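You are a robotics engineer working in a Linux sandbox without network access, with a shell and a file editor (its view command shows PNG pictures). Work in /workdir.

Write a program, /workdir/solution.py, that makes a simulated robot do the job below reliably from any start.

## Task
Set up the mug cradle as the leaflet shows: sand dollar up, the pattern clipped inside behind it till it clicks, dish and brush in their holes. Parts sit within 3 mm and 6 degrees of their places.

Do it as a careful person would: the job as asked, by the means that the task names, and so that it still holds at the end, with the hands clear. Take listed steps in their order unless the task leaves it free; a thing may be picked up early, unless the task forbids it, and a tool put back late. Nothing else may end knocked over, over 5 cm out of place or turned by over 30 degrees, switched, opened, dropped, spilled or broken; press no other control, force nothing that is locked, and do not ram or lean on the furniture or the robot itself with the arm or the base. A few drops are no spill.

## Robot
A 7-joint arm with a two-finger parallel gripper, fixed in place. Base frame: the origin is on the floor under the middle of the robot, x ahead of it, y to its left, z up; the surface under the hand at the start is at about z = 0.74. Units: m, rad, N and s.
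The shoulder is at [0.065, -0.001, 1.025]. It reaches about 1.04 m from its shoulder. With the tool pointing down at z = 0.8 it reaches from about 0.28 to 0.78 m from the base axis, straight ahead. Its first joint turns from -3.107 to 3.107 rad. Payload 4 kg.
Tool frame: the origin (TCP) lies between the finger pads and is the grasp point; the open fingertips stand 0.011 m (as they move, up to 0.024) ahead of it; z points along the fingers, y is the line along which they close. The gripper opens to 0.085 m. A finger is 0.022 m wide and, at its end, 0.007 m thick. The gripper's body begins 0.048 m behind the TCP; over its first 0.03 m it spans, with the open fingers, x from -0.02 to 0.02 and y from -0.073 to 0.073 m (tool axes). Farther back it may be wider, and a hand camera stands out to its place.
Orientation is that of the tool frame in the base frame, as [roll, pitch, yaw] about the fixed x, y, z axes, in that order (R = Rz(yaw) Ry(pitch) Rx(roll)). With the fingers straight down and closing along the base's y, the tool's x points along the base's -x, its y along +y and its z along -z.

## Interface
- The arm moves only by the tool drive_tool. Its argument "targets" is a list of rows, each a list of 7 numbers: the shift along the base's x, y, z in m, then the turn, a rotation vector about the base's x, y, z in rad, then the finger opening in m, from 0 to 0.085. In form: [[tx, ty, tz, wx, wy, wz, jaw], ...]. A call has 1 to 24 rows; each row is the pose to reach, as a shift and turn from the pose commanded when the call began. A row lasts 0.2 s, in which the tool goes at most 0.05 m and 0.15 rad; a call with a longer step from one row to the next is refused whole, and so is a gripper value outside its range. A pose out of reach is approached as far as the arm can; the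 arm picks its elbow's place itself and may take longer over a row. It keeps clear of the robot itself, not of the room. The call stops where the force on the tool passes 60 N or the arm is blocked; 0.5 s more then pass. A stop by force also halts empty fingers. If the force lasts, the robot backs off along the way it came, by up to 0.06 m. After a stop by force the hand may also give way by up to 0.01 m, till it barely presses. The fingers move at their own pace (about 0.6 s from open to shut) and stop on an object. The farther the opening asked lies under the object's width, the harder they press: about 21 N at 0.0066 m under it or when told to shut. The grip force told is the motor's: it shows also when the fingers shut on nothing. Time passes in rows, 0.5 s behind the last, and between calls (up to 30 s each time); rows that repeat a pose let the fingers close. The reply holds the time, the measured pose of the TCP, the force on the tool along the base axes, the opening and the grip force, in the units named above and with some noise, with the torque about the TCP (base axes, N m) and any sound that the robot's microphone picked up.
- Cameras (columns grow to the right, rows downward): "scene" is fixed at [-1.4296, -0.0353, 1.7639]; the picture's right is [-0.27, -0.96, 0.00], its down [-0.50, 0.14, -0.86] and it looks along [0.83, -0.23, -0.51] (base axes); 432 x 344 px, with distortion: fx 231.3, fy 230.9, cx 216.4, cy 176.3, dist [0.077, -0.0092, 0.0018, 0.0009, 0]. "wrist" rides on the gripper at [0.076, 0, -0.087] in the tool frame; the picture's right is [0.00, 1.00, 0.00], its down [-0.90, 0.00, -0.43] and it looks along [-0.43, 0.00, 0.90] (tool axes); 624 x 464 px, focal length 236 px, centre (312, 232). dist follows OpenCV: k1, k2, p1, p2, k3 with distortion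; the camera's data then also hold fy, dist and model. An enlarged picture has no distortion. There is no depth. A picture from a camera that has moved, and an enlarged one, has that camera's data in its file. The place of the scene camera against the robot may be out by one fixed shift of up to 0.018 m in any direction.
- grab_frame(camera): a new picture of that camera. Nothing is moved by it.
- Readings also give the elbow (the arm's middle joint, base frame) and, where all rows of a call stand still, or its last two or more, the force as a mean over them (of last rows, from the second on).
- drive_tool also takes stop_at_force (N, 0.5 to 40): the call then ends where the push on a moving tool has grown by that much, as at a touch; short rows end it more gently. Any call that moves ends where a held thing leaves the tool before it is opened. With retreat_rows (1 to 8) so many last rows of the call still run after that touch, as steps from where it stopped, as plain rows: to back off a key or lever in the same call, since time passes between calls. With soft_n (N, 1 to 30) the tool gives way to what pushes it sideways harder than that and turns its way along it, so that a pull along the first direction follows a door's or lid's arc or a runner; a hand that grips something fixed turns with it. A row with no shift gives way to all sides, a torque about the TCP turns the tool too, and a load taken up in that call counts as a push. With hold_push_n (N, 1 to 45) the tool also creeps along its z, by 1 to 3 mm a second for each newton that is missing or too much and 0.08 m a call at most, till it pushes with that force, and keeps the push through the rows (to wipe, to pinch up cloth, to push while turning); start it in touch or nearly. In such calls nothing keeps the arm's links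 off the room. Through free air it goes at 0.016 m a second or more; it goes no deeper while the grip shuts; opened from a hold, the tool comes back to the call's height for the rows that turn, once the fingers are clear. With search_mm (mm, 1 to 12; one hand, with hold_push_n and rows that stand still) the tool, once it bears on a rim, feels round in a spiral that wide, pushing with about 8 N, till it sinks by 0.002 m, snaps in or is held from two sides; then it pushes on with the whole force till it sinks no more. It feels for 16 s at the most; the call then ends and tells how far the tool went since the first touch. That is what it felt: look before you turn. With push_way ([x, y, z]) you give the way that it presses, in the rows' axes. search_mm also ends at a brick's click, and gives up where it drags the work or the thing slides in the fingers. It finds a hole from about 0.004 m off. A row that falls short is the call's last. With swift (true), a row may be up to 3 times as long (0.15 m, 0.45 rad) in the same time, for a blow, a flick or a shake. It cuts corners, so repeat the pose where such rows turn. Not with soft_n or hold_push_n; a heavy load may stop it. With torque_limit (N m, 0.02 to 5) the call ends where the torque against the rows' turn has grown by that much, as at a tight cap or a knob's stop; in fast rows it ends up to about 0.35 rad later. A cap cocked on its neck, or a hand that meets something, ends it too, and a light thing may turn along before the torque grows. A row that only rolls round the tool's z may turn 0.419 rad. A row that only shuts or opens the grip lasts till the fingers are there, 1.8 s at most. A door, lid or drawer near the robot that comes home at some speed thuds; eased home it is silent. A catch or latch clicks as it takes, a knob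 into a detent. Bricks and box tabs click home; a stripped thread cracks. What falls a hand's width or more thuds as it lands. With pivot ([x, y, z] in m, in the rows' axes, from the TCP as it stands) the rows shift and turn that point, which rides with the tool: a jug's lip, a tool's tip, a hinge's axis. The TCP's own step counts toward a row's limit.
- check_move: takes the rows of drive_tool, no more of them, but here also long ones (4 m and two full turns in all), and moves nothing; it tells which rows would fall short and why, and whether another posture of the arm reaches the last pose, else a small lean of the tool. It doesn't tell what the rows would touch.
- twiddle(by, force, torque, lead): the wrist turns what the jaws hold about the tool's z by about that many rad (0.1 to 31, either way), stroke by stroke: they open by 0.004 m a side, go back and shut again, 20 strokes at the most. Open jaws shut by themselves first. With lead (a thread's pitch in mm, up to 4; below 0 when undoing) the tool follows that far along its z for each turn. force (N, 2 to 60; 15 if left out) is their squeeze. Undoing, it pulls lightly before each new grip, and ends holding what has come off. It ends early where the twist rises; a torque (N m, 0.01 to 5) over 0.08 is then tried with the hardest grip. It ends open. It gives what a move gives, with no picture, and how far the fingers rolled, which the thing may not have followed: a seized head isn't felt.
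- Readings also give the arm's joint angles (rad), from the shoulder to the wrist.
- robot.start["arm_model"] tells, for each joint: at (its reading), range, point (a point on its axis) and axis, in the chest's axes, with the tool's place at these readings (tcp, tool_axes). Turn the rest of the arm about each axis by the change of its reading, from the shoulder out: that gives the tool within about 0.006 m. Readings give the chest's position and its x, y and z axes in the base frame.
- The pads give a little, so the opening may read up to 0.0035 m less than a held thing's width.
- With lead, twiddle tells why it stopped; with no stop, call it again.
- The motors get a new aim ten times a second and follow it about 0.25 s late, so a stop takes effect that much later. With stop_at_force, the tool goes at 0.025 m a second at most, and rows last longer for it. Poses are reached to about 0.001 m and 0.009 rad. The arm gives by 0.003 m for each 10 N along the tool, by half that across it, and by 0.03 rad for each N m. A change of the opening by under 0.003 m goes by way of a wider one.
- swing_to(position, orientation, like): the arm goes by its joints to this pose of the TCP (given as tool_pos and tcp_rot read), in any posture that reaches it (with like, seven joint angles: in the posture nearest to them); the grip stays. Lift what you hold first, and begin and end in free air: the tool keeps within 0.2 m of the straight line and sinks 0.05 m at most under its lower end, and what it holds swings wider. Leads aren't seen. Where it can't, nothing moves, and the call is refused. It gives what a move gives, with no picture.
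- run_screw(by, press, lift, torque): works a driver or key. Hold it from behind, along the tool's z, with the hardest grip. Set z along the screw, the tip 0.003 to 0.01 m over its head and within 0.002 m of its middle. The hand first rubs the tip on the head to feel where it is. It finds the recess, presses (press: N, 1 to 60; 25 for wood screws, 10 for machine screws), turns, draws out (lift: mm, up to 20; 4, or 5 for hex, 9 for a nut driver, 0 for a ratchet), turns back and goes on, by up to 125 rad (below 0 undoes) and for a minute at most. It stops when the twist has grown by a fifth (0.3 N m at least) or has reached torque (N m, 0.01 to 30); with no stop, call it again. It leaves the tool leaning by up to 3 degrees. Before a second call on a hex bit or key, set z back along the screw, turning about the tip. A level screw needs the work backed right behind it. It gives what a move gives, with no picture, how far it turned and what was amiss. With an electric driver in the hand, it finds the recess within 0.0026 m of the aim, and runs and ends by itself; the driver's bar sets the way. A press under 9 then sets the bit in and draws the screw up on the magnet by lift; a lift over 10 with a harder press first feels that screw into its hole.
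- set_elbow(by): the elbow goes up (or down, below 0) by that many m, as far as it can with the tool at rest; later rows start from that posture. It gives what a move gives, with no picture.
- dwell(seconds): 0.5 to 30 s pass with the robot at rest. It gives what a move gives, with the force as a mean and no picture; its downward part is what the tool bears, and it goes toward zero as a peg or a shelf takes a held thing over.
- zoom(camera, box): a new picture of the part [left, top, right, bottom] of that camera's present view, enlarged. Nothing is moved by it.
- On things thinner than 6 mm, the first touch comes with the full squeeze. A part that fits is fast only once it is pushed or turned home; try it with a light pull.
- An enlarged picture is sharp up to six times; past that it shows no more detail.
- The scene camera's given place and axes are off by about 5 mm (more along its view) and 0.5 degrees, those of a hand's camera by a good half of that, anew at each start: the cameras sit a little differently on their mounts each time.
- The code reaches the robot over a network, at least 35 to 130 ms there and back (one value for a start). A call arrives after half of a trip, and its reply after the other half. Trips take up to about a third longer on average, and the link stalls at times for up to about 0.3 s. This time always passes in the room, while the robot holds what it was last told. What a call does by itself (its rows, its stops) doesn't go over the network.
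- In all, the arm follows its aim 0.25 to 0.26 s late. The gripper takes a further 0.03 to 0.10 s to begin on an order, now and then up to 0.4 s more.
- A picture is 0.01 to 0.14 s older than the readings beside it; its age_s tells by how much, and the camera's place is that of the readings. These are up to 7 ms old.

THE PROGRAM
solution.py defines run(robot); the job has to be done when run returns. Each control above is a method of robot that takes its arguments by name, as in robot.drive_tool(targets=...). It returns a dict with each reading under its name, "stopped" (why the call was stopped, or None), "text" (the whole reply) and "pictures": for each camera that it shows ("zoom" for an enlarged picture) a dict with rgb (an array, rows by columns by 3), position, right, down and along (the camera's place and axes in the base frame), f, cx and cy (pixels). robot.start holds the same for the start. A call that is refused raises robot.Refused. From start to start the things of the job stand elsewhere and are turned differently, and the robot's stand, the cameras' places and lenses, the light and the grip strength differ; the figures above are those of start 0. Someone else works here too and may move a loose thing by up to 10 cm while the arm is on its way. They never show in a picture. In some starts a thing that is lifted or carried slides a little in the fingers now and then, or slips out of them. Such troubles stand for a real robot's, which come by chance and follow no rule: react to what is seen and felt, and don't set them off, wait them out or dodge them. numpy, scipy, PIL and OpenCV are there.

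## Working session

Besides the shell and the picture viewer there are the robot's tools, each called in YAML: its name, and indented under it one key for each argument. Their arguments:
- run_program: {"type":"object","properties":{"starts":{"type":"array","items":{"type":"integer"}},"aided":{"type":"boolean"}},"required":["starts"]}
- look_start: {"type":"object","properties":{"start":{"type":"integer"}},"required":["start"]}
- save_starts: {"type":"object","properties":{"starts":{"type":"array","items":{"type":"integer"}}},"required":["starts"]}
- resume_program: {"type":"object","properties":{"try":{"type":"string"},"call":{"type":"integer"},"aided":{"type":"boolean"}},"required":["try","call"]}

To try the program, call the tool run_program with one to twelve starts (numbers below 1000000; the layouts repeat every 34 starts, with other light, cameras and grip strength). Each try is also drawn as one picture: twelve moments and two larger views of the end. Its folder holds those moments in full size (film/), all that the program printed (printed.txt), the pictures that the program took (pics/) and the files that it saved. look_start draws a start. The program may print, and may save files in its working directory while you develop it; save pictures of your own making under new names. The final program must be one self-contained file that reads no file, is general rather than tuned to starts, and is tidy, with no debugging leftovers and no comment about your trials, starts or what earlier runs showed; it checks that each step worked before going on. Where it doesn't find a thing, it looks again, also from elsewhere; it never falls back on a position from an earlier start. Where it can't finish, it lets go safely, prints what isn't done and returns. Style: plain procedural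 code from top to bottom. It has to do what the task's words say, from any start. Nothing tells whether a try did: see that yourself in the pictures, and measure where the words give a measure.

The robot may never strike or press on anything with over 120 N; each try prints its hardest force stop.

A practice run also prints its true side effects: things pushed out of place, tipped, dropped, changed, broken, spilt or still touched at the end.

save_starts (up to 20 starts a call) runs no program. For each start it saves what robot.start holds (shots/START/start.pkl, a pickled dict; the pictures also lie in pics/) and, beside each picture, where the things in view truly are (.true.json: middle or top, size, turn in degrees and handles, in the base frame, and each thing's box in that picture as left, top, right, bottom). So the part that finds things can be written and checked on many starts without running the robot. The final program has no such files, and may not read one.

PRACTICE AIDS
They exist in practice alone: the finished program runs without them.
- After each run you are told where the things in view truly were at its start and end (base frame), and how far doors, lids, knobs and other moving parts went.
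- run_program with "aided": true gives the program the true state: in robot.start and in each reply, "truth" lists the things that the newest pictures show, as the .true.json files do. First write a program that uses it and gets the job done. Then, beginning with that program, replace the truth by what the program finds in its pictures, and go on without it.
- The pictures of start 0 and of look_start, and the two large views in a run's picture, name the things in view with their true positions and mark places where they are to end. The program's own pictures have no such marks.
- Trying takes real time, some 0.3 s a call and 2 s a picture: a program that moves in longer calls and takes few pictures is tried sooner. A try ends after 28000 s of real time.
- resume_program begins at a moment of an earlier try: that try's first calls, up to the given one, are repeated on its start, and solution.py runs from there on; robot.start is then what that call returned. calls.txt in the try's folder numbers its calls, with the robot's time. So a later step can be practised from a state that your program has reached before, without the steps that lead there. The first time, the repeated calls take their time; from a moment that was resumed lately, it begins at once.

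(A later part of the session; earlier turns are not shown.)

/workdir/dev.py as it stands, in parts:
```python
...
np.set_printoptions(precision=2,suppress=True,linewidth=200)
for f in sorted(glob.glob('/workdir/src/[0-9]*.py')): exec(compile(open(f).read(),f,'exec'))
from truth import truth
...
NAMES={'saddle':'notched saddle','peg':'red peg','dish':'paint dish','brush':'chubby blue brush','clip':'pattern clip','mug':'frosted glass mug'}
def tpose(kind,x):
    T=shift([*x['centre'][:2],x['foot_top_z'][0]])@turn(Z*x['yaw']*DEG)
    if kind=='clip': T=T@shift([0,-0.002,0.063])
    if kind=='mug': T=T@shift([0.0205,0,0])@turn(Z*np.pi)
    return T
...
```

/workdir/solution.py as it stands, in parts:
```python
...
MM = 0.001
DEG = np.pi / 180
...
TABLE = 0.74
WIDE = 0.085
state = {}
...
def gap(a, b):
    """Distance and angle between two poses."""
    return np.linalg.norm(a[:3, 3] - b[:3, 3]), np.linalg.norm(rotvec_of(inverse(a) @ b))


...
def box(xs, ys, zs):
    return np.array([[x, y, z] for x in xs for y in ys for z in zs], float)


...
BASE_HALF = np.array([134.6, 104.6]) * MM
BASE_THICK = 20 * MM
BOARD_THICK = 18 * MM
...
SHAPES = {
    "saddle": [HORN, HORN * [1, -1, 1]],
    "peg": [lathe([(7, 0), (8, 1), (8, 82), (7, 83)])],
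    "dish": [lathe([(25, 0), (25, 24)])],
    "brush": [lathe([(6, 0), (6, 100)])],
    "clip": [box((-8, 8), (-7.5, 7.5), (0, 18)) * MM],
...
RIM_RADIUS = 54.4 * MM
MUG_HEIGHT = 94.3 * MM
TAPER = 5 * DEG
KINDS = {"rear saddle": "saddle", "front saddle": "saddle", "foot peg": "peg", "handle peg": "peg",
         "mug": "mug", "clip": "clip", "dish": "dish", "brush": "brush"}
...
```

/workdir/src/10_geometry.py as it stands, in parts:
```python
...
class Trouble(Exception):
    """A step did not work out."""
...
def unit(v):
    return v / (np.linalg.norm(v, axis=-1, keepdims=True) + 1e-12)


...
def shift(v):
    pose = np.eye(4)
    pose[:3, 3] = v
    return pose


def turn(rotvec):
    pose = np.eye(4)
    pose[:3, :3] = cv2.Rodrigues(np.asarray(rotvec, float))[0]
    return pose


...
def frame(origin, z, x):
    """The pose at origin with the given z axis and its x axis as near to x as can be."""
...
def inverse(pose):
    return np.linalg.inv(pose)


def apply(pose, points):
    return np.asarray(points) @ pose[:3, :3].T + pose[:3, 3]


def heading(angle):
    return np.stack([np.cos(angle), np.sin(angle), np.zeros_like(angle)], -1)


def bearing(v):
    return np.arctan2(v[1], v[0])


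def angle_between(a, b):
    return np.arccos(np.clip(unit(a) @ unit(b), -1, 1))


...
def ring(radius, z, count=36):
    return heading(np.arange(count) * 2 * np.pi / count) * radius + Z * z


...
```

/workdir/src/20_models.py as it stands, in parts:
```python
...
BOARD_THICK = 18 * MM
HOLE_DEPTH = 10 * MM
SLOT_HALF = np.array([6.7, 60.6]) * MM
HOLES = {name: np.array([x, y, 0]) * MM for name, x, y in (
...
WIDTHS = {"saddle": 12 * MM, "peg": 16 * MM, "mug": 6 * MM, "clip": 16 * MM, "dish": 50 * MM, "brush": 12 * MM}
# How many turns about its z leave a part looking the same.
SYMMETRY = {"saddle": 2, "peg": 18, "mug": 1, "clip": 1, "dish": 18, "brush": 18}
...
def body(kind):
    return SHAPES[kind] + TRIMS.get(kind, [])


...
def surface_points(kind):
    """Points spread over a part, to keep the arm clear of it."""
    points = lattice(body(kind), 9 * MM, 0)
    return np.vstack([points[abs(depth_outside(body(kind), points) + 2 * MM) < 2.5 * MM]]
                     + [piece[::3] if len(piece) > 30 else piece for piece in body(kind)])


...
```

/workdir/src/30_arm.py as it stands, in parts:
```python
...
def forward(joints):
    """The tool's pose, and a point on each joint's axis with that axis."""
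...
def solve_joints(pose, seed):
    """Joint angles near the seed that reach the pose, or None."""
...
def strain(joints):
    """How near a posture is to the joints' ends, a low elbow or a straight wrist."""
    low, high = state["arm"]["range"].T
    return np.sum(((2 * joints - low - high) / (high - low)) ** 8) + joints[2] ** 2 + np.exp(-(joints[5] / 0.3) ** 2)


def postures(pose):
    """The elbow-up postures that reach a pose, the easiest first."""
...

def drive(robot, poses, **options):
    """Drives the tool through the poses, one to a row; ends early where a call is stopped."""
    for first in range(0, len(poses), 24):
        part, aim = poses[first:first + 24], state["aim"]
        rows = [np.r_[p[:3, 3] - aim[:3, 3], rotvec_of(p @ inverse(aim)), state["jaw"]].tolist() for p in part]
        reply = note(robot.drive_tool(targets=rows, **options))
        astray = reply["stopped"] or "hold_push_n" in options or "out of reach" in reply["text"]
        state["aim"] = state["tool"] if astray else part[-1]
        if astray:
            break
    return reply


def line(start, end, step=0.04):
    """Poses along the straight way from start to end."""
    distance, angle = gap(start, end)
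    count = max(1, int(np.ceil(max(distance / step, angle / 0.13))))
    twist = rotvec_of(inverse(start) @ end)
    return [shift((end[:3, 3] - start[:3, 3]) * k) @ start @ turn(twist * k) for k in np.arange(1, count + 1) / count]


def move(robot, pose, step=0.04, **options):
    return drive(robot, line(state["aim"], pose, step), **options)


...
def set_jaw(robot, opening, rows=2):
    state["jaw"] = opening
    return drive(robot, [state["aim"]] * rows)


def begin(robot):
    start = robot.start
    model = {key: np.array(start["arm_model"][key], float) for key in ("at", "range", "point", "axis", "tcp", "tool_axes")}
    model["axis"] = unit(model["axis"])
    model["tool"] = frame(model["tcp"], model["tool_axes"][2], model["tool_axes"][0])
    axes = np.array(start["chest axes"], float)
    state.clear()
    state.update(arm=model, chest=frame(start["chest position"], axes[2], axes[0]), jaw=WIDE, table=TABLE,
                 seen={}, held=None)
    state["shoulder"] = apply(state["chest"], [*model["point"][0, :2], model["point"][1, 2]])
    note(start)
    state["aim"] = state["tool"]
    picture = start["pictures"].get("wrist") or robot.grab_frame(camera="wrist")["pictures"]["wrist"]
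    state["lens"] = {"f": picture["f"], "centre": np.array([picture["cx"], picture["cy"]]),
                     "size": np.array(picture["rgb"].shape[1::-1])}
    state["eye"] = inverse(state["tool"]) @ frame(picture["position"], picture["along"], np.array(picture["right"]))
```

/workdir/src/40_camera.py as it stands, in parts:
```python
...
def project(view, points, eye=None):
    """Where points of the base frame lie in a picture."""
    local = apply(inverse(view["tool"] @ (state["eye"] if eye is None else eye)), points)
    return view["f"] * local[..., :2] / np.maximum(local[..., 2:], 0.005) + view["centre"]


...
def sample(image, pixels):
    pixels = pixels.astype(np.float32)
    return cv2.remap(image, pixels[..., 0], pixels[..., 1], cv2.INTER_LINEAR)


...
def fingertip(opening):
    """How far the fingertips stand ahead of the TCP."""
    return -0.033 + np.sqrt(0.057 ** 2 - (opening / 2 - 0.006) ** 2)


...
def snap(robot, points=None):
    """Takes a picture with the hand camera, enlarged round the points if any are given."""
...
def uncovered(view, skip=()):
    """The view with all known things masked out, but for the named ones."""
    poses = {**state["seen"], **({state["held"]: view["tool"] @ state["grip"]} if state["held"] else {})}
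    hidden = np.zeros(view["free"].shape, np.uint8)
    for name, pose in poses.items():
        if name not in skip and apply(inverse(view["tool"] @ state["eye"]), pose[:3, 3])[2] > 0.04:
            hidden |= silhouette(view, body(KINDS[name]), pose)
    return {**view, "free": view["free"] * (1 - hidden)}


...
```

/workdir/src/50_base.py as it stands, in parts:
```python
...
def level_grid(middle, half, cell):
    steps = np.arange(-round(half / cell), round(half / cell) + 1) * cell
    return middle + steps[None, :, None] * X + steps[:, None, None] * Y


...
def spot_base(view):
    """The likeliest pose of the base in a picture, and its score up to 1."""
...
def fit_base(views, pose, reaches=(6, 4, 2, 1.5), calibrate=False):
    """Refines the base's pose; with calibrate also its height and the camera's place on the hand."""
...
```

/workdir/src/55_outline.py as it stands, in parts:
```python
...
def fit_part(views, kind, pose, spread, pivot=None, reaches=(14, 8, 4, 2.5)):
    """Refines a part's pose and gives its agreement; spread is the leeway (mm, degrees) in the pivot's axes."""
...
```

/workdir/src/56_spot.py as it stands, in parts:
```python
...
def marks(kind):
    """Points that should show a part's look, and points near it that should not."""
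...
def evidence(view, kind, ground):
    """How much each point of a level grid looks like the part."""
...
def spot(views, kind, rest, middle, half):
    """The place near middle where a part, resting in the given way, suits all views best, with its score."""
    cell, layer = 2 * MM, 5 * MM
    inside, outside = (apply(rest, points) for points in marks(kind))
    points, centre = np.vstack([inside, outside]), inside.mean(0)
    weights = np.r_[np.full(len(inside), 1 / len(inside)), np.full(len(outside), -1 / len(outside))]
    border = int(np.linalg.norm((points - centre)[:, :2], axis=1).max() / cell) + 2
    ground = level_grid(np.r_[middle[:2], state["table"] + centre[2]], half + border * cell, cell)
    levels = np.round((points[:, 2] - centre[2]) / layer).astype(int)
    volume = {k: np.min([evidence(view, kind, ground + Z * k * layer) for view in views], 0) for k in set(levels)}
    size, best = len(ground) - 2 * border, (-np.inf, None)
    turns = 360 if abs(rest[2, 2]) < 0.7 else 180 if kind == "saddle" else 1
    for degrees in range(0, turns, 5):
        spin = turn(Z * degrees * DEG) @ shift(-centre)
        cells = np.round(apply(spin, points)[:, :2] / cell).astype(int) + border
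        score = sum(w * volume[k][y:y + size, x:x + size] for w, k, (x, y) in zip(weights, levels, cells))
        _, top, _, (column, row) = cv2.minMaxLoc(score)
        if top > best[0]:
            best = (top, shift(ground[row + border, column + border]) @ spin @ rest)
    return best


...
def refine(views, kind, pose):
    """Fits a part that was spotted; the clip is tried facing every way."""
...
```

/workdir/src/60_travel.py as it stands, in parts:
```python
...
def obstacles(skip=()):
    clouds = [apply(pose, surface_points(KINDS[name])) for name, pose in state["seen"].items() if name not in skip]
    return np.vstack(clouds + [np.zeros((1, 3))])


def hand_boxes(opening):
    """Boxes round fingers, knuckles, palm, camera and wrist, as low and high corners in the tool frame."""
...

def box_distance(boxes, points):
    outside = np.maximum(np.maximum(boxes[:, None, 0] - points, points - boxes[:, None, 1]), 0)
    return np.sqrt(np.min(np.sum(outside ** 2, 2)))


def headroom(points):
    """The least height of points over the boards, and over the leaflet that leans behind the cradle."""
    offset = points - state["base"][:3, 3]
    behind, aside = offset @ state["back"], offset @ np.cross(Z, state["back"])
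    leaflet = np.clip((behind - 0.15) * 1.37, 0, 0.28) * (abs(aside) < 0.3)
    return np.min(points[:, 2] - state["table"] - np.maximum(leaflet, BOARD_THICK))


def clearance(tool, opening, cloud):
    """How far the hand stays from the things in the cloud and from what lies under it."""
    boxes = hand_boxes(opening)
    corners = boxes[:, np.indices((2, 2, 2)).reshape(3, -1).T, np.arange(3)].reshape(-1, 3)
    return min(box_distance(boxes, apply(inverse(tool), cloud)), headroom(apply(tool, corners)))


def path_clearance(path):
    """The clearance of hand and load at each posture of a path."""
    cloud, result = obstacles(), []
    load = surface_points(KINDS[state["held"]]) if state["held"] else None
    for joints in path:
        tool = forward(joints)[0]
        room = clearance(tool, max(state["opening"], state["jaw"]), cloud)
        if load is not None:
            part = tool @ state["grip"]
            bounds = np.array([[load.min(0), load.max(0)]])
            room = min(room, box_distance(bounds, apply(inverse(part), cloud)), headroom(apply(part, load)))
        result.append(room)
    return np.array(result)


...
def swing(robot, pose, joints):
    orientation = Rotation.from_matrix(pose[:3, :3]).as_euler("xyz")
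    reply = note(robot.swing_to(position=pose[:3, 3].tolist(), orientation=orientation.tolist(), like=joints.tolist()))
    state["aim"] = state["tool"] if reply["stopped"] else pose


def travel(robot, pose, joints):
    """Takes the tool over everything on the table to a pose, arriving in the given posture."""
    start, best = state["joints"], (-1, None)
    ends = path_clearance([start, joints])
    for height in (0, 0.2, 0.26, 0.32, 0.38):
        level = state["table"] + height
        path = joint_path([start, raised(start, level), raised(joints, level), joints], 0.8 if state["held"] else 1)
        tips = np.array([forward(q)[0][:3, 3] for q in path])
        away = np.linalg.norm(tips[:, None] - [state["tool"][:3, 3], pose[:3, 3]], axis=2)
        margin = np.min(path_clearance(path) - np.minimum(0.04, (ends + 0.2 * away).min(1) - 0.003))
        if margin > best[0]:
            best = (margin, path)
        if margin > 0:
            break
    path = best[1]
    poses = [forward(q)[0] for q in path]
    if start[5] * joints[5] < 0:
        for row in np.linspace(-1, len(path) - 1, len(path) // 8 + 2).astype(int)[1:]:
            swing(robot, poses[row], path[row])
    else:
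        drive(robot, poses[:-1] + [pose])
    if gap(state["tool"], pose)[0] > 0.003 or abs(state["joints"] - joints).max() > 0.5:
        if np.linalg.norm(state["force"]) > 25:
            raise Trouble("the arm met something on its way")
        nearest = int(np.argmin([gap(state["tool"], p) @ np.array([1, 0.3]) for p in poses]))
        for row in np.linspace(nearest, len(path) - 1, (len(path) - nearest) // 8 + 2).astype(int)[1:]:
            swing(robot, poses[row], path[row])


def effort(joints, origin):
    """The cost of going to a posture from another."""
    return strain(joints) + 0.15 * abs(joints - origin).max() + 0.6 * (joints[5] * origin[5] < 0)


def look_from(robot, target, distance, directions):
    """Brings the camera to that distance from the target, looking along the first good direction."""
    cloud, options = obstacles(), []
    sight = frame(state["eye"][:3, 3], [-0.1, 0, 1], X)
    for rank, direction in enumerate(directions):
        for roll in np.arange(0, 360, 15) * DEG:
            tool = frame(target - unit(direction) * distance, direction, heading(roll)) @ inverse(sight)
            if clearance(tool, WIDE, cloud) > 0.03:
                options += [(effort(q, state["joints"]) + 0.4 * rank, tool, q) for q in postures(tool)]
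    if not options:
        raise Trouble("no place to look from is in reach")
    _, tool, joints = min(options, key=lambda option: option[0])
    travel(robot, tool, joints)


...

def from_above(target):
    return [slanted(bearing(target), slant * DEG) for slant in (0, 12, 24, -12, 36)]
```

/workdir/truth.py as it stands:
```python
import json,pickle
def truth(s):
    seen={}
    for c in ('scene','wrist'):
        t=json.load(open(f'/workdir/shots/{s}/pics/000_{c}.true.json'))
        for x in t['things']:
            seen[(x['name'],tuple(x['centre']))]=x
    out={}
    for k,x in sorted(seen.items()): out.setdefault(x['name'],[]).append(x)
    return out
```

View /workdir/pics/a.png

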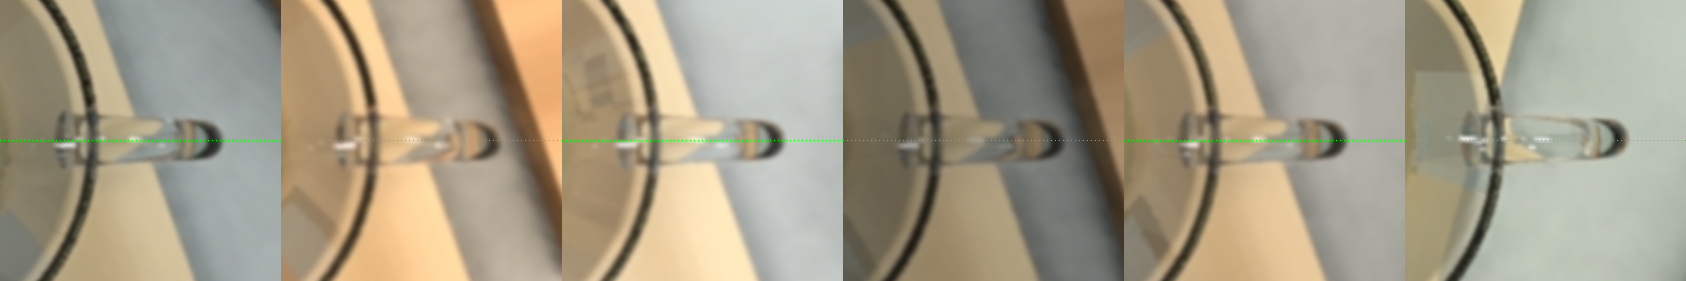

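```bash
cd /workdir && cat > sub.py <<'E'
import re
def sub(f,a,b):
    f='/workdir/src/'+[x for x in __import__('os').listdir('/workdir/src') if x.startswith(f)][0]
    s=open(f).read(); assert s.count(a)==1,(f,a,s.count(a)); open(f,'w').write(s.replace(a,b))
def fn(name,new=''):
    "replace (or delete) a top-level function"
    import glob
    for f in glob.glob('/workdir/src/*.py'):
        s=open(f).read(); m=re.search(r'^(@cache\n)?def '+name+r'\(.*?(?=^\S|\Z)',s,re.S|re.M)
        if m:
            open(f,'w').write(s[:m.start()]+(new.strip('\n')+'\n\n\n' if new else '')+s[m.end():]); return
    raise KeyError(name)
E
python3 - <<'E'
from sub import *
fn('settle','''
def arrive(robot, pose, step=0.02):
    """Moves in free air and lets the arm come to rest."""
    return drive(robot, line(state["aim"], pose, step) + [pose] * 2)


def feel(robot, pose, force=5, step=0.005):
    """Moves until the pose is reached or something is touched; tells whether it was."""
    return bool(move(robot, pose, step, stop_at_force=force)["stopped"])


def true_aim(pose):
    """The pose to ask for so that the tool, which lags a little, reaches the given one."""
    return shift(np.clip(state["aim"][:3, 3] - state["tool"][:3, 3], -2 * MM, 2 * MM)) @ pose
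''')
sub('30','''        if astray:
            break
''','''        check_hold(reply)
        if astray:
            break
''')
sub('30','''def drive(robot''','''def check_hold(reply):
    name = state["held"]
    if name and reply["opening"] < WIDTHS[KINDS[name]] * 0.5:
        state["seen"][name] = state["tool"] @ state["grip"]
        state["lost"].add(name)
        state["held"] = None
        raise Trouble(f"the {name} slipped out of the fingers")


def drive(robot''')
sub('30','seen={}, held=None)','seen={}, lost=set(STEPS), held=None)')
sub('56','''volume = {k: np.min([evidence(view, kind, ground + Z * k * layer) for view in views], 0) for k in set(levels)}''',
'''volume = {k: np.sort([evidence(view, kind, ground + Z * k * layer) for view in views], 0)[:-1].mean(0) for k in set(levels)}''')
fn('detect','''
def detect(views, name, middle, half):
    """Looks for a part near middle; notes its pose and tells whether it was found."""
    kind, fits = KINDS[name], []
    views = [uncovered(view, [other for other in KINDS if other == name or KINDS[other] != kind]) for view in views]
    spots = sorted((spot(views, kind, rest, middle, half) for rest in RESTS[kind]), key=lambda found: -found[0])
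    for score, guess in spots[:2]:
        if score > 0.25:
            pose, share = refine(views, kind, guess)
            dbg("detect", name, score, pose, share)
            if share > 0.45:
                fits.append((score + share, pose))
    if fits:
        state["seen"][name] = max(fits, key=lambda fit: fit[0])[1]
        state["lost"].discard(name)
    return bool(fits)
''')
fn('box_distance','''
def box_distances(boxes, points):
    outside = np.maximum(np.maximum(boxes[:, None, 0] - points, points - boxes[:, None, 1]), 0)
    return np.sqrt(np.min(np.sum(outside ** 2, 2), 1))
''')
sub('60','''    """The least height of points over the boards,''','''    """The height of points over the boards,''')
sub('60','''np.min(points[:, 2] - state["table"] - np.maximum(leaflet, BOARD_THICK))''','''points[..., 2] - state["table"] - np.maximum(leaflet, BOARD_THICK)''')
fn('clearance','''
def clearance(tool, opening, cloud):
    """How far the hand stays from the cloud and from what lies under it; the fingers may come 8 mm nearer."""
    boxes = hand_boxes(opening)
    corners = boxes[:, np.indices((2, 2, 2)).reshape(3, -1).T, np.arange(3)]
    room = np.minimum(box_distances(boxes, apply(inverse(tool), cloud)), headroom(apply(tool, corners)).min(1))
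    return min(room[:2].min() + 8 * MM, room[2:].min())


def loaded_clearance(tool, cloud):
    """The clearance of the hand together with what it holds."""
    room = clearance(tool, max(state["opening"], state["jaw"]), cloud)
    if state["held"]:
        load, part = surface_points(KINDS[state["held"]]), tool @ state["grip"]
        bounds = np.array([[piece.min(0), piece.max(0)] for piece in body(KINDS[state["held"]])])
        room = min(room, box_distances(bounds, apply(inverse(part), cloud)).min(), headroom(apply(part, load)).min())
    return room
''')
fn('path_clearance','''
def path_clearance(path):
    cloud = obstacles()
    return np.array([loaded_clearance(forward(joints)[0], cloud) for joints in path])
''')
sub('60','''    state["aim"] = state["tool"] if reply["stopped"] else pose
''','''    state["aim"] = state["tool"] if reply["stopped"] else pose
    check_hold(reply)
''')
sub('60','''drive(robot, poses[:-1] + [pose])''','''drive(robot, poses[:-1] + [pose] * 3)''')
sub('60','''    poses = [forward(q)[0] for q in path]
''','''    poses = [forward(q)[0] for q in path[:-1]] + [pose]
    dbg("travel", len(path), height, best[0], joints)
''')
sub('60','''poses[:-1] + [pose] * 3''','''poses + [pose] * 2''')
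fn('slanted'); fn('from_above')
fn('look_from','''
def look_from(robot, place, target, roll=None):
    """Brings the camera to a place, or as near to it as it reaches, facing the target."""
    sight = inverse(frame(state["eye"][:3, 3], [-0.2, 0, 1], X))
    cloud, best = obstacles(), (np.inf, None, None)
    for pull in (0, 0.04, -0.04, 0.08, -0.08, 0.12, 0.18, -0.14, 0.26):
        origin = place - heading(bearing(place)) * pull
        for angle in np.arange(-180, 180, 20) * DEG:
            cost = 12 * abs(pull) + (0 if roll is None else abs(angle - roll))
            tool = frame(origin, target - origin, heading(bearing(place) + angle)) @ sight
            if cost < best[0] and loaded_clearance(tool, cloud) > 0.03:
                for joints in postures(tool):
                    best = min(best, (cost + effort(joints, state["joints"]), tool, joints), key=lambda way: way[0])
    if best[1] is None:
        raise Trouble("no place to look from is in reach")
    travel(robot, best[1], best[2])
''')
E
cat > src/65_survey.py <<'E'
# ---------------------------------------------------------------- looking round

def base_corners():
    return apply(state["base"], box((-0.15, 0.15), (-0.12, 0.12), (0,)))


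def part_corners(name, pose, margin=0.015):
    points = np.vstack(body(KINDS[name]))
    return apply(pose, box(*zip(points.min(0) - margin, points.max(0) + margin)))


def area(middle, half):
    return np.r_[middle[:2], state["table"]] + np.vstack([ring(half, 0), ring(half, 0.11)])


def look_round(robot, middle, height, points):
    """Three pictures of the points: from either side of the middle and from that high over it."""
    side = np.cross(Z, heading(bearing(middle)))
    side *= 1 if (state["tool"][:3, 3] - middle) @ side > 0 else -1
    views = []
    for lean in (1, 0, -1):
        offset = 0.6 * lean * side - 0.25 * abs(lean) * heading(bearing(middle)) + Z
        look_from(robot, middle + height * offset, middle)
        views.append(snap(robot, points))
    return views


def overview(robot, middle):
    """A wide picture from high up, with the row of boards running across it."""
    look_from(robot, middle - 0.1 * heading(bearing(middle)) + 0.48 * Z, middle, 0)
    return snap(robot)


def first_sight(robot):
    """Looks for the cradle base until it is seen; gives a wide picture with the base in its middle."""
    first = bearing(state["tool"][:3, 3])
    guesses = [heading(first + degrees * DEG) * 0.55 + Z * (TABLE + BASE_THICK) for degrees in (0, -35, 35, -70, 70)]
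    pose, score = spot_base(snap(robot))
    for guess in [pose[:3, 3]] * (score > 0.5) + guesses:
        state.update(middle=guess, back=heading(bearing(guess)))
        view = overview(robot, guess)
        pose, share = fit_base([view], spot_base(view)[0])
        dbg("first sight", score, pose, share)
        if share > 0.55:
            state.update(base=pose, middle=pose[:3, 3], back=heading(bearing(pose[:3, 3])))
            return view if np.linalg.norm(pose[:3, 3] - guess) < 0.06 else overview(robot, pose[:3, 3])
    raise Trouble("the cradle base is nowhere in sight")


def survey(robot):
    """Finds the base, from it the camera's true place on the hand, and the parts on the boards beside it."""
    first_sight(robot)
    middle, side = state["middle"], np.cross(Z, state["back"])
    boards = {way: middle + 0.32 * way * side + 0.02 * state["back"] for way in (-1, 1)}
    base_views = [snap(robot, base_corners())]
    board_views = {way: [snap(robot, area(board, 0.22))] for way, board in boards.items()}
    for way, board in boards.items():
        look_from(robot, middle + 0.14 * way * side + 0.28 * Z, middle, -way * 80 * DEG)
        base_views.append(snap(robot, base_corners()))
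        look_from(robot, board - 0.06 * heading(bearing(board)) + 0.38 * Z, board, 0)
        base_views.append(snap(robot, base_corners()))
        board_views[way].append(snap(robot, area(board, 0.22)))
    state["base"], share = fit_base(base_views, state["base"], (14, 10, 7, 4, 2, 1.5), calibrate=True)
    dbg("base", state["base"], share, state["eye"])
    if share < 0.6:
        raise Trouble("the pictures of the cradle base do not agree")
    wood = apply(state["base"], level_grid(np.zeros(3), 0.09, 0.01))
    colour = np.median(sample(base_views[0]["rgb"], project(base_views[0], wood)), (0, 1))
    state["gain"] = (WOOD / colour).astype(np.float32)
    for name in STEPS:
        for way in (1, -1) if KINDS[name] in ("saddle", "peg") else (-1, 1):
            if detect(board_views[way], name, boards[way], 0.22):
                break


def find(robot, name):
    """Looks for a part, first round its last place and then all over the table."""
    side = np.cross(Z, state["back"])
    places = [state["middle"] + aside * side + behind * state["back"]
              for aside, behind in ((0.32, 0.04), (-0.32, 0.04), (0, 0), (0.5, -0.15), (-0.5, -0.15), (0, -0.15))]
    if name in state["seen"]:
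        places.insert(0, state["seen"][name][:3, 3])
    state["lost"].add(name)
    for place in places:
        place = np.r_[place[:2], state["table"] + 0.04]
        if detect(look_round(robot, place, 0.33, area(place, 0.2)), name, place, 0.2):
            return
    raise Trouble(f"the {name} is nowhere in sight")


def study(robot, name):
    """Takes a close look at a loose part; tells whether it is still there."""
    pose = state["seen"][name]
    middle = apply(pose, marks(KINDS[name])[0].mean(0))
    points = area(middle, 0.11) if name == "mug" else part_corners(name, pose, 0.025)
    return detect(look_round(robot, middle, 0.22, points), name, middle, 0.05)


def note_clip_stand():
    """The clip hangs on a steel tongue, or stands on its card and leans on that tongue."""
    clip = state["seen"]["clip"]
    hung = clip[2, 3] > state["table"] + STAND_HEIGHT - 8 * MM
    top = clip[:3, 3] - clip[:3, 1] * (0 if hung else 9.5 * MM)
    state["seen"].setdefault("clip stand", frame([*top[:2], state["table"] + STAND_HEIGHT], Z, clip[:3, 0]))


def move_base(pose):
    """Notes a new pose of the base, and of the parts that it carries."""
    for name, part in state["seen"].items():
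        if np.all(abs(apply(inverse(state["base"]), part[:3, 3])[:2]) < BASE_HALF):
            state["seen"][name] = pose @ inverse(state["base"]) @ part
    state["base"] = pose


def track_base(views):
    """Corrects the base's pose from new pictures; tells whether it was seen where expected."""
    pose, share = fit_base([uncovered(view) for view in views], state["base"])
    dbg("track base", inverse(state["base"]) @ pose, share)
    if share > 0.5:
        move_base(pose)
    return share > 0.5


def find_base(robot):
    middle = state["base"][:3, 3]
    views = look_round(robot, middle, 0.38, area(middle, 0.28))
    pose, share = max((fit_base(views, spot_base(view)[0], (10, 6, 4, 2, 1.5)) for view in views), key=lambda fit: fit[1])
    dbg("find base", pose, share)
    if share < 0.35:
        raise Trouble("the cradle base is nowhere in sight")
    move_base(pose)


E
cat > src/70_grips.py <<'E'
# ---------------------------------------------------------------- choosing a grip

def pinch(kind, point, approach, closing):
    """The tool's pose with the middle of its pads on a point of a part."""
    return frame(point - approach * (fingertip(WIDTHS[kind]) - 0.0185), approach, np.cross(closing, approach))


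def rim_grip(angle, slant, flip):
    """Pinches the mug's wall at that angle from the handle, leaning along the rim."""
    outward = heading(angle)
    along, up = np.cross(outward, Z), Z * np.cos(TAPER) + outward * np.sin(TAPER)
    point = (outward * RIM_RADIUS + Z * MUG_HEIGHT + along * 6.5 * MM * np.sin(slant)
             - up * 11 * MM * (np.cos(slant) - abs(np.sin(slant))))
    return frame(point, -up * np.cos(slant) - along * np.sin(slant), flip * (up * np.sin(slant) - along * np.cos(slant)))


def block_grip(corner, slant, flip):
    """Pinches the clip's block with the pads' lowest corner just over its underside."""
    approach, across = Y * np.sin(slant) - Z * np.cos(slant), Y * np.cos(slant) + Z * np.sin(slant)
    point = Y * corner + Z * 2.5 * MM + across * 0.011 - approach * fingertip(WIDTHS["clip"])
    return frame(point, approach, flip * across)


@cache
def grips(kind):
    """The ways to hold a part, as a cost and the tool's pose in the part's frame, the best first."""
    found = []
    if kind == "mug":
        for angle, way, cost in ((170, 1, 0), (185, 1, 0.1), (155, 1, 0.1), (200, 1, 0.4), (30, -1, 0.6)):
            for slant in range(20, 66, 5):
                found += [(cost + ((slant - 40) / 20) ** 2 + 0.5 * (flip < 0), rim_grip(angle * DEG, way * slant * DEG, flip))
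                          for flip in (1, -1)]
    elif kind == "clip":
        face = box((0,), np.linspace(-6, 6, 13), np.linspace(2, 16, 15)) * MM
        for corner in (-9, -6, -3, 0, 3):
            for slant in range(0, 71, 10):
                for flip in (1, -1):
                    grip = block_grip(corner * MM, slant * DEG, flip)
                    x, _, z = apply(inverse(grip), face).T
                    missed = np.mean((abs(x) > 0.011) | (z > fingertip(WIDTHS[kind])))
                    found.append((2 * missed + ((slant - 40) / 30) ** 2 + 0.8 * (flip < 0), grip))
    else:
        for tilt in np.arange(-45, 46, 15) * DEG:
            approach = -Z * np.cos(tilt) + Y * np.sin(tilt)
            low = 0.0185 * np.cos(tilt) + 0.011 * abs(np.sin(tilt))
            points = {"saddle": [(0, -0.03, 0.04), (0, 0.03, 0.04)], "peg": [(0, 0, 0.0645)],
                      "brush": [(0, 0, 0.099)], "dish": [(0, 0, 0.0125 + low) - approach * Y * 0.0145]}[kind]
            found += [(1.5 * tilt ** 2 - 0.2 * tilt + 0.3 * rank, pinch(kind, np.array(point), approach, X))
                      for rank, point in enumerate(points)]
    return sorted(found, key=lambda grip: grip[0])


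def likenesses(kind, pose):
    """The poses in which a part is the same as in the given one."""
    return [pose @ turn(Z * 2 * np.pi * k / SYMMETRY[kind]) for k in range(SYMMETRY[kind])]


def way_out(kind, pose):
    """Shifts that take the open hand off a part: first out of its grip, then up."""
    first = (pose[:3, 2] if kind in ("mug", "clip") else Z) * 0.03
    return [shift(first), shift(first + Z * (0.07 if kind == "brush" else 0.04))]


def way_in(kind, seat):
    """Shifts at which a held part stops for a look on the way to its seat, the last one first."""
    return [shift((seat[:3, 2] if kind == "clip" else Z) * far) for far in (0.017, 0.08 if kind == "clip" else 0.07)]


def reach_options(kind, poses, grip, shifts, cloud):
    """The ways for the hand to be at a grip and at all shifts from it: cost, the part's pose, the last posture."""
    options = []
    for pose in poses:
        tools = [pose @ grip] + [step @ pose @ grip for step in shifts]
        room = min([clearance(tools[0], WIDTHS[kind], cloud)] + [clearance(tool, OPENINGS[kind], cloud) for tool in tools])
        for joints in postures(tools[0]) if room > 9 * MM else []:
            cost = 0.005 / room + strain(joints)
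            for tool in tools[1:]:
                joints = joints if joints is None else solve_joints(tool, joints)
            if joints is not None:
                options.append((cost, pose, joints))
    return options


def plan(name, pose, seat):
    """The easiest grip that takes a part from a pose to a seat, with the postures over both."""
    kind, cloud, best = KINDS[name], obstacles([name]), {"cost": np.inf}
    for cost, grip in grips(kind):
        if cost + 0.5 > best["cost"]:
            break
        picks = reach_options(kind, likenesses(kind, pose), grip, way_out(kind, pose), cloud)
        places = picks and reach_options(kind, likenesses(kind, seat), grip, way_out(kind, seat) + way_in(kind, seat), cloud)
        for pick_cost, start, start_joints in picks:
            for place_cost, end, end_joints in places:
                total = cost + pick_cost + place_cost + effort(start_joints, state["joints"]) + effort(end_joints, start_joints)
                if total < best["cost"]:
                    best = {"cost": total, "grip": grip, "start": start, "start joints": start_joints,
                            "end": inverse(state["base"]) @ end, "end joints": end_joints}
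    if "grip" not in best:
        raise Trouble(f"the {name} cannot be gripped as it lies")
    return best


E
cat > src/80_steps.py <<'E'
# ---------------------------------------------------------------- picking and placing

def look_at_part(robot, name, pose):
    """The corrected pose of a resting part, or None where it is not seen there."""
    kind = KINDS[name]
    view = uncovered(snap(robot, part_corners(name, pose)), [name, "clip stand"])
    spin = 3 if SYMMETRY[kind] <= 2 or pose[2, 2] < 0.7 else 0
    pivot = shift(apply(pose, marks(kind)[0].mean(0)))
    fitted, share = fit_part([view], kind, pose, (3, 3, 0, 0, 0, 0 if kind == "mug" else spin), pivot)
    dbg("look at", name, inverse(pose) @ fitted, share)
    return fitted if share > 0.4 and gap(pose, fitted)[0] < 6 * MM else None


def come_over(robot, tool, joints):
    """Travels to a pose in a posture like the given one."""
    joints = solve_joints(tool, joints)
    if joints is None:
        raise Trouble("the place is out of reach")
    travel(robot, tool, joints)


def back_off(robot, kind, pose):
    start = state["aim"]
    first, second = (step @ start for step in way_out(kind, pose))
    drive(robot, line(start, first, 0.008) + line(first, second, 0.02) + [second] * 2)


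def pick(robot, name, way):
    """Takes a part and lifts it, checking by sight and by touch that it is where it was."""
    kind, pose, grip = KINDS[name], way["start"], way["grip"]
    near, far = way_out(kind, pose)
    state["jaw"] = OPENINGS[kind]
    come_over(robot, far @ pose @ grip, way["start joints"])
    seen = look_at_part(robot, name, pose)
    if seen is not None:
        move(robot, true_aim(near @ seen @ grip), 0.015)
        seen = None if feel(robot, true_aim(seen @ grip)) else look_at_part(robot, name, seen)
        if seen is not None:
            move(robot, true_aim(seen @ grip))
            set_jaw(robot, 0)
            dbg("gripped", state["opening"], state["force"])
            if abs(state["opening"] - WIDTHS[kind] + MM) > 3 * MM:
                set_jaw(robot, OPENINGS[kind])
                seen = None
        if seen is None:
            back_off(robot, kind, pose)
    if seen is None:
        state["lost"].add(name)
        raise Trouble(f"the {name} is not where it was")
    held = inverse(state["tool"]) @ seen
    state.update(held=name, grip=shift(-Y * (held @ grip)[1, 3]) @ held)
    del state["seen"][name]
    low, high = shift(Z * 0.016) @ state["aim"], shift(Z * 0.07) @ state["aim"]
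    drive(robot, line(state["aim"], low, 0.004) + line(low, high, 0.018))


def look_in_hand(robot):
    """Corrects the held part's place between the fingers, where it may have slid."""
    name, pose = state["held"], state["tool"] @ state["grip"]
    view = snap(robot, part_corners(name, pose))
    pose, share = fit_part([view], KINDS[name], pose, (2, 0.1, 2, 0.2, 4, 0.2), state["tool"])
    dbg("in hand", inverse(state["tool"]) @ pose @ inverse(state["grip"]), share)
    if share > 0.4:
        state["grip"] = inverse(state["tool"]) @ pose


def carry(robot, way, stop):
    """Takes the held part to a stop over its seat, following the base if that has been moved."""
    for _ in range(3):
        come_over(robot, stop @ state["base"] @ way["end"] @ inverse(state["grip"]), way["end joints"])
        if track_base([snap(robot, base_corners())]):
            return look_in_hand(robot)
        find_base(robot)
    raise Trouble("the cradle base does not stay in its place")


def lower(robot, seat, offset=np.zeros(3)):
    """Lowers the held part onto its seat until it bears; gives how far over the seat it stopped."""
    tool = shift(offset) @ true_aim(seat @ inverse(state["grip"]))
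    move(robot, shift(Z * 0.014) @ tool, 0.004)
    feel(robot, shift(-Z * 0.005) @ tool, 4, 0.002)
    short = (state["tool"] @ state["grip"])[2, 3] - seat[2, 3]
    dbg("lower", offset * 1e3, short * 1e3, state["force"])
    return short


def insert(robot, seat):
    """Lowers the held part into its hole, feeling round for it where the part lands on the rim."""
    across = unit(np.cross(state["tool"][:3, 1], Z))
    for a, b in ((0, 0), (1, 0), (-1, 0), (0, 1), (0, -1), (2, 0), (-2, 0), (1, 1), (-1, -1), (1, -1), (-1, 1), (3, 0), (-3, 0)):
        if lower(robot, seat, (a * across + b * np.cross(Z, across)) * 1.1 * MM) < HOLE_DEPTH / 2:
            return
        arrive(robot, shift(Z * 0.005) @ state["aim"])
    raise Trouble(f"the {state['held']} does not go into its place")


def release(robot):
    name, pose = state["held"], state["tool"] @ state["grip"]
    state["held"], state["seen"][name] = None, pose
    set_jaw(robot, min(state["opening"] + (0.01 if name == "mug" else 0.02), WIDE))
    back_off(robot, KINDS[name], pose)


def place(robot, name, way):
    near, far = way_in(KINDS[name], state["base"] @ way["end"])
    carry(robot, way, far)
    arrive(robot, true_aim(near @ state["base"] @ way["end"] @ inverse(state["grip"])))
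    track_base([snap(robot, base_corners())])
    look_in_hand(robot)
    insert(robot, state["base"] @ way["end"])
    release(robot)


def press_clip(robot, seat):
    """Pushes the clip onto the rim till it clicks, bearing down on the mug so that it does not slide."""
    grip, down = inverse(state["grip"]), 0
    lag = true_aim(np.eye(4))
    move(robot, lag @ seat @ shift(Z * 4 * MM) @ turn(X * 3 * DEG) @ grip, 0.003)
    for depth in range(-2, 24, 2):
        reply = drive(robot, [lag @ seat @ shift(np.array([0, down, -depth]) * MM) @ grip] * 4)
        force = seat[:3, :3].T @ reply.get("mean force", state["force"])
        dbg("press", depth, down, force, reply.get("heard"))
        if "snap" in str(reply.get("heard")):
            return True
        if force[2] > 20:
            break
        down += np.clip((min(1.6 * force[2] + 7, 24) + force[1]) / 5, -1.5, 1.5)
    return False


def clip_on(robot, way):
    """Slides the card into the mug, clicks the clip home and sets the mug back on its saddles."""
    near, far = way_in("clip", state["base"] @ way["end"])
    carry(robot, way, far)
    for stop, low in ((far, 3 * MM), (near, 0)):
        mug = look_at_part(robot, "mug", state["seen"]["mug"])
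        if mug is None:
            state["lost"].add("mug")
            raise Trouble("the mug is not where it was")
        state["seen"]["mug"] = mug
        arrive(robot, true_aim(stop @ mug @ CLIP_SEAT @ shift(Y * low) @ turn(X * 3 * DEG) @ inverse(state["grip"])), 0.015)
    if not press_clip(robot, mug @ CLIP_SEAT):
        arrive(robot, far @ mug @ CLIP_SEAT @ inverse(state["grip"]), 0.005)
        raise Trouble("the clip did not click")
    state.update(held="mug", grip=state["grip"] @ inverse(CLIP_SEAT), clicked=True)
    del state["seen"]["mug"]
    arrive(robot, shift(Z * 0.012) @ mug @ inverse(state["grip"]), 0.003)
    track_base([snap(robot, base_corners())])
    look_in_hand(robot)
    lower(robot, state["base"] @ SEATS["mug"])
    release(robot)


# ---------------------------------------------------------------- checking the work

def seat_of(name):
    return state["seen"]["mug"] @ CLIP_SEAT if name == "clip" else state["base"] @ SEATS[name]


def misplacement(name):
    """How far a part is from its place, as a share of what the task allows."""
    if name in state["lost"] or (name == "clip" and not state["clicked"]):
        return np.inf
    kind, pose = KINDS[name], state["seen"][name]
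    seat = min(likenesses(kind, seat_of(name)), key=lambda twin: gap(twin, pose)[1])
    middle = Z * np.vstack(SHAPES[kind])[:, 2].max() / 2
    angle = gap(seat, pose)[1] if SYMMETRY[kind] <= 2 else angle_between(seat[:3, 2], pose[:3, 2])
    distance = max(gap(seat, pose)[0], np.linalg.norm(apply(seat, middle) - apply(pose, middle)))
    return max(distance / (3 * MM), angle / (6 * DEG))


def inspect(robot, names):
    """Measures from three sides how the named parts sit on the base."""
    middle = state["base"][:3, 3] + Z * 0.04
    for _ in range(3):
        views = look_round(robot, middle, 0.3, area(middle, 0.15))
        if track_base(views):
            break
        find_base(robot)
        middle = state["base"][:3, 3] + Z * 0.04
    for name in names:
        if name == "clip":
            state["seen"][name] = seat_of(name)
        skip = ["mug", "clip"] if name in ("mug", "clip") else [name]
        pose, share = fit_part([uncovered(view, skip) for view in views], KINDS[name], state["seen"][name], (3, 3, 3, 4, 4, 4))
        dbg("inspect", name, inverse(seat_of(name)) @ pose, share)
        if share > 0.4:
            state["seen"][name] = pose
        else:
            state["lost"].add(name)


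def install(robot, name):
    """One step of the leaflet."""
    if name in state["lost"]:
        find(robot, name)
    if name in ("mug", "clip") and state["seen"][name][2, 2] > 0.7 and not study(robot, name):
        state["lost"].add(name)
        raise Trouble(f"the {name} is not where it was")
    if name == "clip":
        note_clip_stand()
    way = plan(name, state["seen"][name], seat_of(name))
    dbg("PLAN", name, way["cost"], way["grip"], way["start joints"], way["end joints"])
    pick(robot, name, way)
    if name == "clip":
        clip_on(robot, way)
    else:
        place(robot, name, way)
    if name in ("mug", "clip", "brush") or look_at_part(robot, name, state["seen"][name]) is None:
        inspect(robot, STEPS[:STEPS.index(name) + 1])


def run(robot):
    begin(robot)
    survey(robot)
    for name in STEPS:
        for _ in range(3):
            try:
                install(robot, name)
                break
            except Trouble as trouble:
                dbg("TROUBLE", trouble)
                if state["held"]:
                    return
        else:
            return
    dbg([round(misplacement(name), 2) for name in STEPS])
E
python3 - <<'E'
from sub import *
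sub('20','''# How many turns''','''OPENINGS = {"saddle": 0.036, "peg": 0.045, "mug": 0.025, "clip": 0.04, "dish": 0.072, "brush": 0.045}
# How many turns''')
sub('20','''HOLE_DEPTH = 10 * MM
''','''STAND_HEIGHT = 98.3 * MM
WOOD = np.array([213, 165, 112])
HOLE_DEPTH = 10 * MM
''')
sub('30','held=None)','held=None, clicked=False)')
sub('60','''offset = points - state["base"][:3, 3]''','''offset = points - state["middle"]''')
sub('40','if name not in skip and apply','if name not in skip and name not in state["lost"] and apply')
E
cat > kin.py <<'E'
# offline planning test over the layouts
from dev import *
def dbg(*a): pass
import dev; dev.dbg=dbg
REL={}
for s in map(int,sys.argv[1:]) if sys.argv[1:] else range(34):
    start(s); t=truth(s)
    if 'cradle base' not in t: print(s,'no base'); continue
    b=t['cradle base'][0]; B=shift([*b['centre'][:2],0.76])@turn(Z*b['yaw']*DEG); state.update(base=B,middle=B[:3,3],back=heading(bearing(B[:3,3])))
    L={k:[tpose(k,x) for x in t.get(n,[])] for k,n in NAMES.items()}
    for n in STEPS:
        if L[KINDS[n]]: state['seen'][n]=L[KINDS[n]].pop(0)
    if 'clip' in state['seen']:
        c=state['seen']['clip']; state['seen']['clip']=c@turn(X*(-5.7 if c[2,3]>0.83 else 2)*DEG); note_clip_stand()
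    out=[]; t0=time.time()
    state['joints']=postures(frame(B[:3,3]+Z*0.25,-Z,state['back']))[0]
    for n in STEPS:
        if n in state['seen']:
            try:
                w=plan(n,state['seen'][n],seat_of(n)); state['joints']=w['end joints']
                out.append(f"{w['cost']:.1f}/{np.degrees(angle_between(w['grip'][:3,2],-Z))*np.sign(w['grip'][2,0]+1e-6):.0f}{'F' if min(w['start joints'][5],w['end joints'][5])<0 else ''}"+(f"(q4 {min(w['start joints'][3],w['end joints'][3]):.1f})" if min(w['start joints'][3],w['end joints'][3])<0.5 else ''))
            except Trouble: out.append('XXX')
        else: out.append('?')
        state['seen'][n]=seat_of(n)
    print(s,' '.join(f'{o:9}' for o in out),f'{time.time()-t0:.0f}s',flush=True)
E
python3 kin.py
```

```text
0 1.5/-15   1.4/-15   0.5/0     0.6/0     1.2/35    ?         1.1/0     ?         3s
1 1.1/-15   1.3/-15   ?         ?         1.3/35    2.1/30    1.2/-15   0.4/0     3s
2 1.3/-15   1.3/-15   0.4/0     0.7/0     1.3/35    2.1/30    1.2/-15   0.3/0     4s
3 1.6/15    1.7/15    0.4/0     0.7/15    1.1/35    2.0/30    1.0/0     0.4/0     4s
4 1.9/30    1.6/-15   0.5/15    0.6/15    1.3/35    2.6/30    1.1/0     0.5/0     5s
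5 1.3/-15   1.3/-15   0.5/0     ?         1.2/35    2.4/40    0.9/0     0.4/0     4s
6 1.5/15    1.4/-15   0.4/0     0.5/0     1.1/35    2.2/30    0.9/0     0.4/0     4s
7 XXX       XXX       0.5/0     XXX       1.9/35    4.2/10    1.2/-15   0.4/0     4s
8 1.5/15(q4 0.5) 1.5/15    0.5/0     0.8/15    1.2/35    2.7/50    0.9/0     0.5/0     5s
9 1.2/-15   1.3/-15   0.5/0     0.5/0     1.3/-40   2.0/30    1.2/-15   0.3/0     4s
10 1.7/15    1.5/-15   0.5/0     0.6/0     1.2/35    3.0/20    1.0/0     0.4/0     4s
11 1.5/15    1.6/15    0.6/0     0.8/15    4.9/55F   XXX       1.0/0     0.4/0     6s
12 1.4/15    1.5/-15   0.5/0     0.6/0     2.5/45    4.3/-60   1.2/0     0.5/0     6s
13 1.7/-15   1.7/-15(q4 0.5) 0.5/0     1.5/15    1.1/40    2.5/40    1.0/0     0.5/0     5s
14 1.4/-15   1.3/-15   0.5/0     0.5/0     1.2/35    2.1/30    1.0/0     0.4/0     4s
15 1.2/-15   1.2/-15   0.4/0     0.5/0     1.2/35    2.1/30    1.0/0     0.4/0     4s
16 1.4/-15   1.5/-15   0.5/0     0.6/0     2.1/45    3.6/60    1.1/0     0.6/0     6s
17 1.5/15(q4 0.4) 1.4/15    0.5/0     0.6/15    1.2/35    2.1/30    1.0/0     0.4/0     4s
18 2.2/30    1.7/15    0.5/0     0.7/15    1.5/30    2.1/20    1.1/0     0.4/0     5s
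19 1.4/15    1.6/15    0.5/0     0.7/15    1.2/35    2.1/30    1.0/0     0.4/0     5s
20 1.7/-30   1.5/-15   0.5/0     0.8/15    XXX       XXX       0.9/0     0.5/15    7s
21 1.5/15(q4 0.5) 1.5/15    0.5/0     0.6/15    1.4/25    2.2/40    0.9/0     0.4/0     5s
22 1.9/15(q4 0.2) 1.7/15    0.5/0     0.7/15    1.3/35    2.0/30    1.0/0     0.4/0     5s
23 1.5/15    1.4/-15   0.4/0     0.5/0     1.2/35    2.2/30    1.0/0     0.4/0     4s
24 1.4/15    1.5/15    0.5/0     0.7/15    2.7/50F   4.7/-60F  1.1/0     0.5/0     8s
25 1.4/15    1.5/15    0.4/0     0.6/0     1.1/35    2.3/40    0.9/0     0.4/0     4s
26 2.0/15(q4 0.3) 1.6/15    0.5/0     0.9/15    2.4/40    4.2/60F   0.9/0     0.5/0     7s
27 1.4/-15   1.3/-15   ?         ?         XXX       XXX       0.9/0     0.5/0     4s
28 1.4/15    1.6/-15   0.5/0     0.7/15    2.9/60    XXX       1.0/0     0.4/0     6s
29 1.4/-15   1.3/-15   0.5/0     ?         1.3/35    2.1/30    1.0/0     0.4/0     4s
30 1.6/-15(q4 0.5) 1.3/-15   0.5/0     ?         1.3/35    2.1/30    1.0/0     0.4/0     4s
31 1.7/-15   1.7/-15   0.5/0     1.0/15    1.3/35    2.0/30    1.1/0     0.3/0     4s
32 1.4/15    1.5/15    0.4/0     0.7/15    1.2/35    2.1/30    1.0/0     0.4/0     4s
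33 1.4/15    1.5/-15   0.6/0     0.6/0     1.8/-45   3.9/-60   1.1/0     0.5/0     6s
```

```bash
cd /workdir && cat > t2.py <<'E'
from dev import *
for s in range(34):
    d=start(s); t=truth(s); b=t['cradle base'][0]; m=np.array(b['centre']); back=heading(bearing(m)); side=np.cross(Z,back)
    o=f"{s} r{np.hypot(*m[:2]):.2f} yaw{(b['yaw']-np.degrees(bearing(m))+180)%360-180:.0f} sh{state['shoulder']} "
    for n in t:
        if n in ('leaflet',) or 'basket' in n:
            for x in t[n]:
                c=np.array(x['centre'])-m; o+=f" {n[:4]} {c@back:.2f},{c@side:.2f} y{(x['yaw']-np.degrees(bearing(m))+90+180)%360-180:.0f}"+(f" {x['size']} {x['foot_top_z']}" if s<2 else '')
    print(o)
print(sorted({n for s in range(34) for n in truth(s)}))
for s in (11,20,27,28):
    start(s); t=truth(s); b=t['cradle base'][0]; B=shift([*b['centre'][:2],0.76])@turn(Z*b['yaw']*DEG); state.update(base=B,middle=B[:3,3],back=heading(bearing(B[:3,3])))
    M=tpose('mug',t[NAMES['mug']][0]); C=tpose('clip',t[NAMES['clip']][0])@turn(-X*5.7*DEG)
    for nm,P,S,f in (('mug',M,B@SEATS['mug'],lambda b,f:rim_grip(170*DEG,b,f)),('clip',C,B@SEATS['clip'],lambda b,f:block_grip(-.003,b,f))):
        print(s,nm,[(be,len(postures(P@f(be*DEG,1))),round(1e3*clearance(P@f(be*DEG,1),.03,obstacles())),len(postures(S@f(be*DEG,1))),len(postures(shift(S[:3,2]*.03)@S@f(be*DEG,1))),len(postures(shift(S[:3,2]*.08)@S@f(be*DEG,1))),round(1e3*clearance(S@f(be*DEG,1),.03,obstacles()))) for be in (50,60,70,80)])
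E
python3 t2.py
```

```text
0 r0.53 yaw159 sh[0.06 0.   1.02] 
1 r0.47 yaw-99 sh[0.06 0.   1.02]  leaf 0.27,-0.06 y-7 [0.42, 0.193, 0.265] [0.74, 1.005]
2 r0.45 yaw-103 sh[0.06 0.   1.02] 
3 r0.53 yaw-100 sh[ 0.06 -0.    1.02] 
4 r0.65 yaw169 sh[0.06 0.   1.02] 
5 r0.57 yaw-78 sh[0.06 0.   1.02]  leaf 0.27,0.00 y2
6 r0.57 yaw-92 sh[0.06 0.   1.02] 
7 r0.48 yaw-116 sh[0.06 0.   1.02] 
8 r0.61 yaw84 sh[0.06 0.   1.02] 
9 r0.47 yaw-99 sh[ 0.06 -0.    1.02] 
10 r0.52 yaw-98 sh[0.06 0.   1.02]  leaf 0.29,-0.06 y-9
11 r0.50 yaw10 sh[ 0.06 -0.    1.02] 
12 r0.54 yaw-179 sh[0.06 0.   1.02] 
13 r0.47 yaw76 sh[0.06 0.   1.02]  leaf 0.34,-0.08 y-7
14 r0.52 yaw-92 sh[0.06 0.   1.02] 
15 r0.52 yaw-92 sh[0.06 0.   1.02] 
16 r0.49 yaw168 sh[0.06 0.   1.02]  leaf 0.29,-0.06 y-0
17 r0.63 yaw-101 sh[ 0.06 -0.    1.02] 
18 r0.54 yaw-108 sh[0.06 0.   1.02]  leaf 0.30,-0.09 y-29
19 r0.57 yaw-97 sh[0.06 0.   1.02] 
20 r0.63 yaw-4 sh[0.06 0.   1.02] 
21 r0.62 yaw-92 sh[0.06 0.   1.02] 
22 r0.56 yaw-103 sh[0.06 0.   1.02] 
23 r0.57 yaw-92 sh[0.06 0.   1.02] 
24 r0.57 yaw-174 sh[0.06 0.   1.02] 
25 r0.62 yaw-87 sh[0.06 0.   1.02] 
26 r0.55 yaw68 sh[ 0.06 -0.    1.02] 
27 r0.59 yaw10 sh[0.06 0.   1.02]  leaf 0.27,0.00 y2
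28 r0.57 yaw9 sh[0.06 0.   1.02] 
29 r0.52 yaw-98 sh[0.06 0.   1.02]  leaf 0.31,-0.06 y-14
30 r0.52 yaw-98 sh[ 0.06 -0.    1.02] 
31 r0.46 yaw-91 sh[0.06 0.   1.02] 
32 r0.57 yaw-97 sh[0.06 0.   1.02] 
33 r0.60 yaw179 sh[ 0.06 -0.    1.02] 
['chubby blue brush', 'cradle base', 'cradle parts board', 'frosted glass mug', 'leaflet', 'mug board', 'notched saddle', 'paint dish', 'pattern clip', 'red peg']
11 mug [(50, 2, 78, 1, 1, 0, 79), (60, 2, 83, 1, 1, 1, 80), (70, 1, 85, 1, 1, 1, 81), (80, 1, 75, 1, 1, 1, 83)]
11 clip [(50, 2, 91, 1, 0, 0, 140), (60, 2, 91, 1, 1, 0, 143), (70, 1, 91, 1, 1, 1, 147), (80, 1, 84, 1, 1, 1, 151)]
20 mug [(50, 2, 78, 0, 0, 0, 79), (60, 2, 83, 1, 0, 0, 80), (70, 2, 85, 1, 1, 0, 81), (80, 1, 75, 2, 2, 2, 83)]
20 clip [(50, 2, 91, 0, 0, 0, 140), (60, 2, 91, 0, 0, 0, 143), (70, 2, 91, 1, 0, 0, 147), (80, 1, 84, 1, 1, 1, 151)]
27 mug [(50, 2, 78, 0, 0, 0, 79), (60, 2, 83, 1, 1, 0, 80), (70, 2, 85, 1, 1, 1, 81), (80, 1, 75, 1, 1, 1, 83)]
27 clip [(50, 2, 91, 0, 0, 0, 140), (60, 2, 91, 0, 0, 0, 143), (70, 2, 91, 1, 1, 0, 147), (80, 1, 84, 1, 1, 1, 151)]
28 mug [(50, 2, 78, 0, 0, 0, 79), (60, 2, 83, 1, 1, 0, 80), (70, 2, 85, 1, 1, 1, 81), (80, 2, 75, 1, 1, 1, 83)]
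28 clip [(50, 2, 91, 0, 0, 0, 140), (60, 2, 91, 1, 0, 0, 143), (70, 2, 91, 1, 1, 0, 147), (80, 2, 84, 1, 1, 1, 151)]
```

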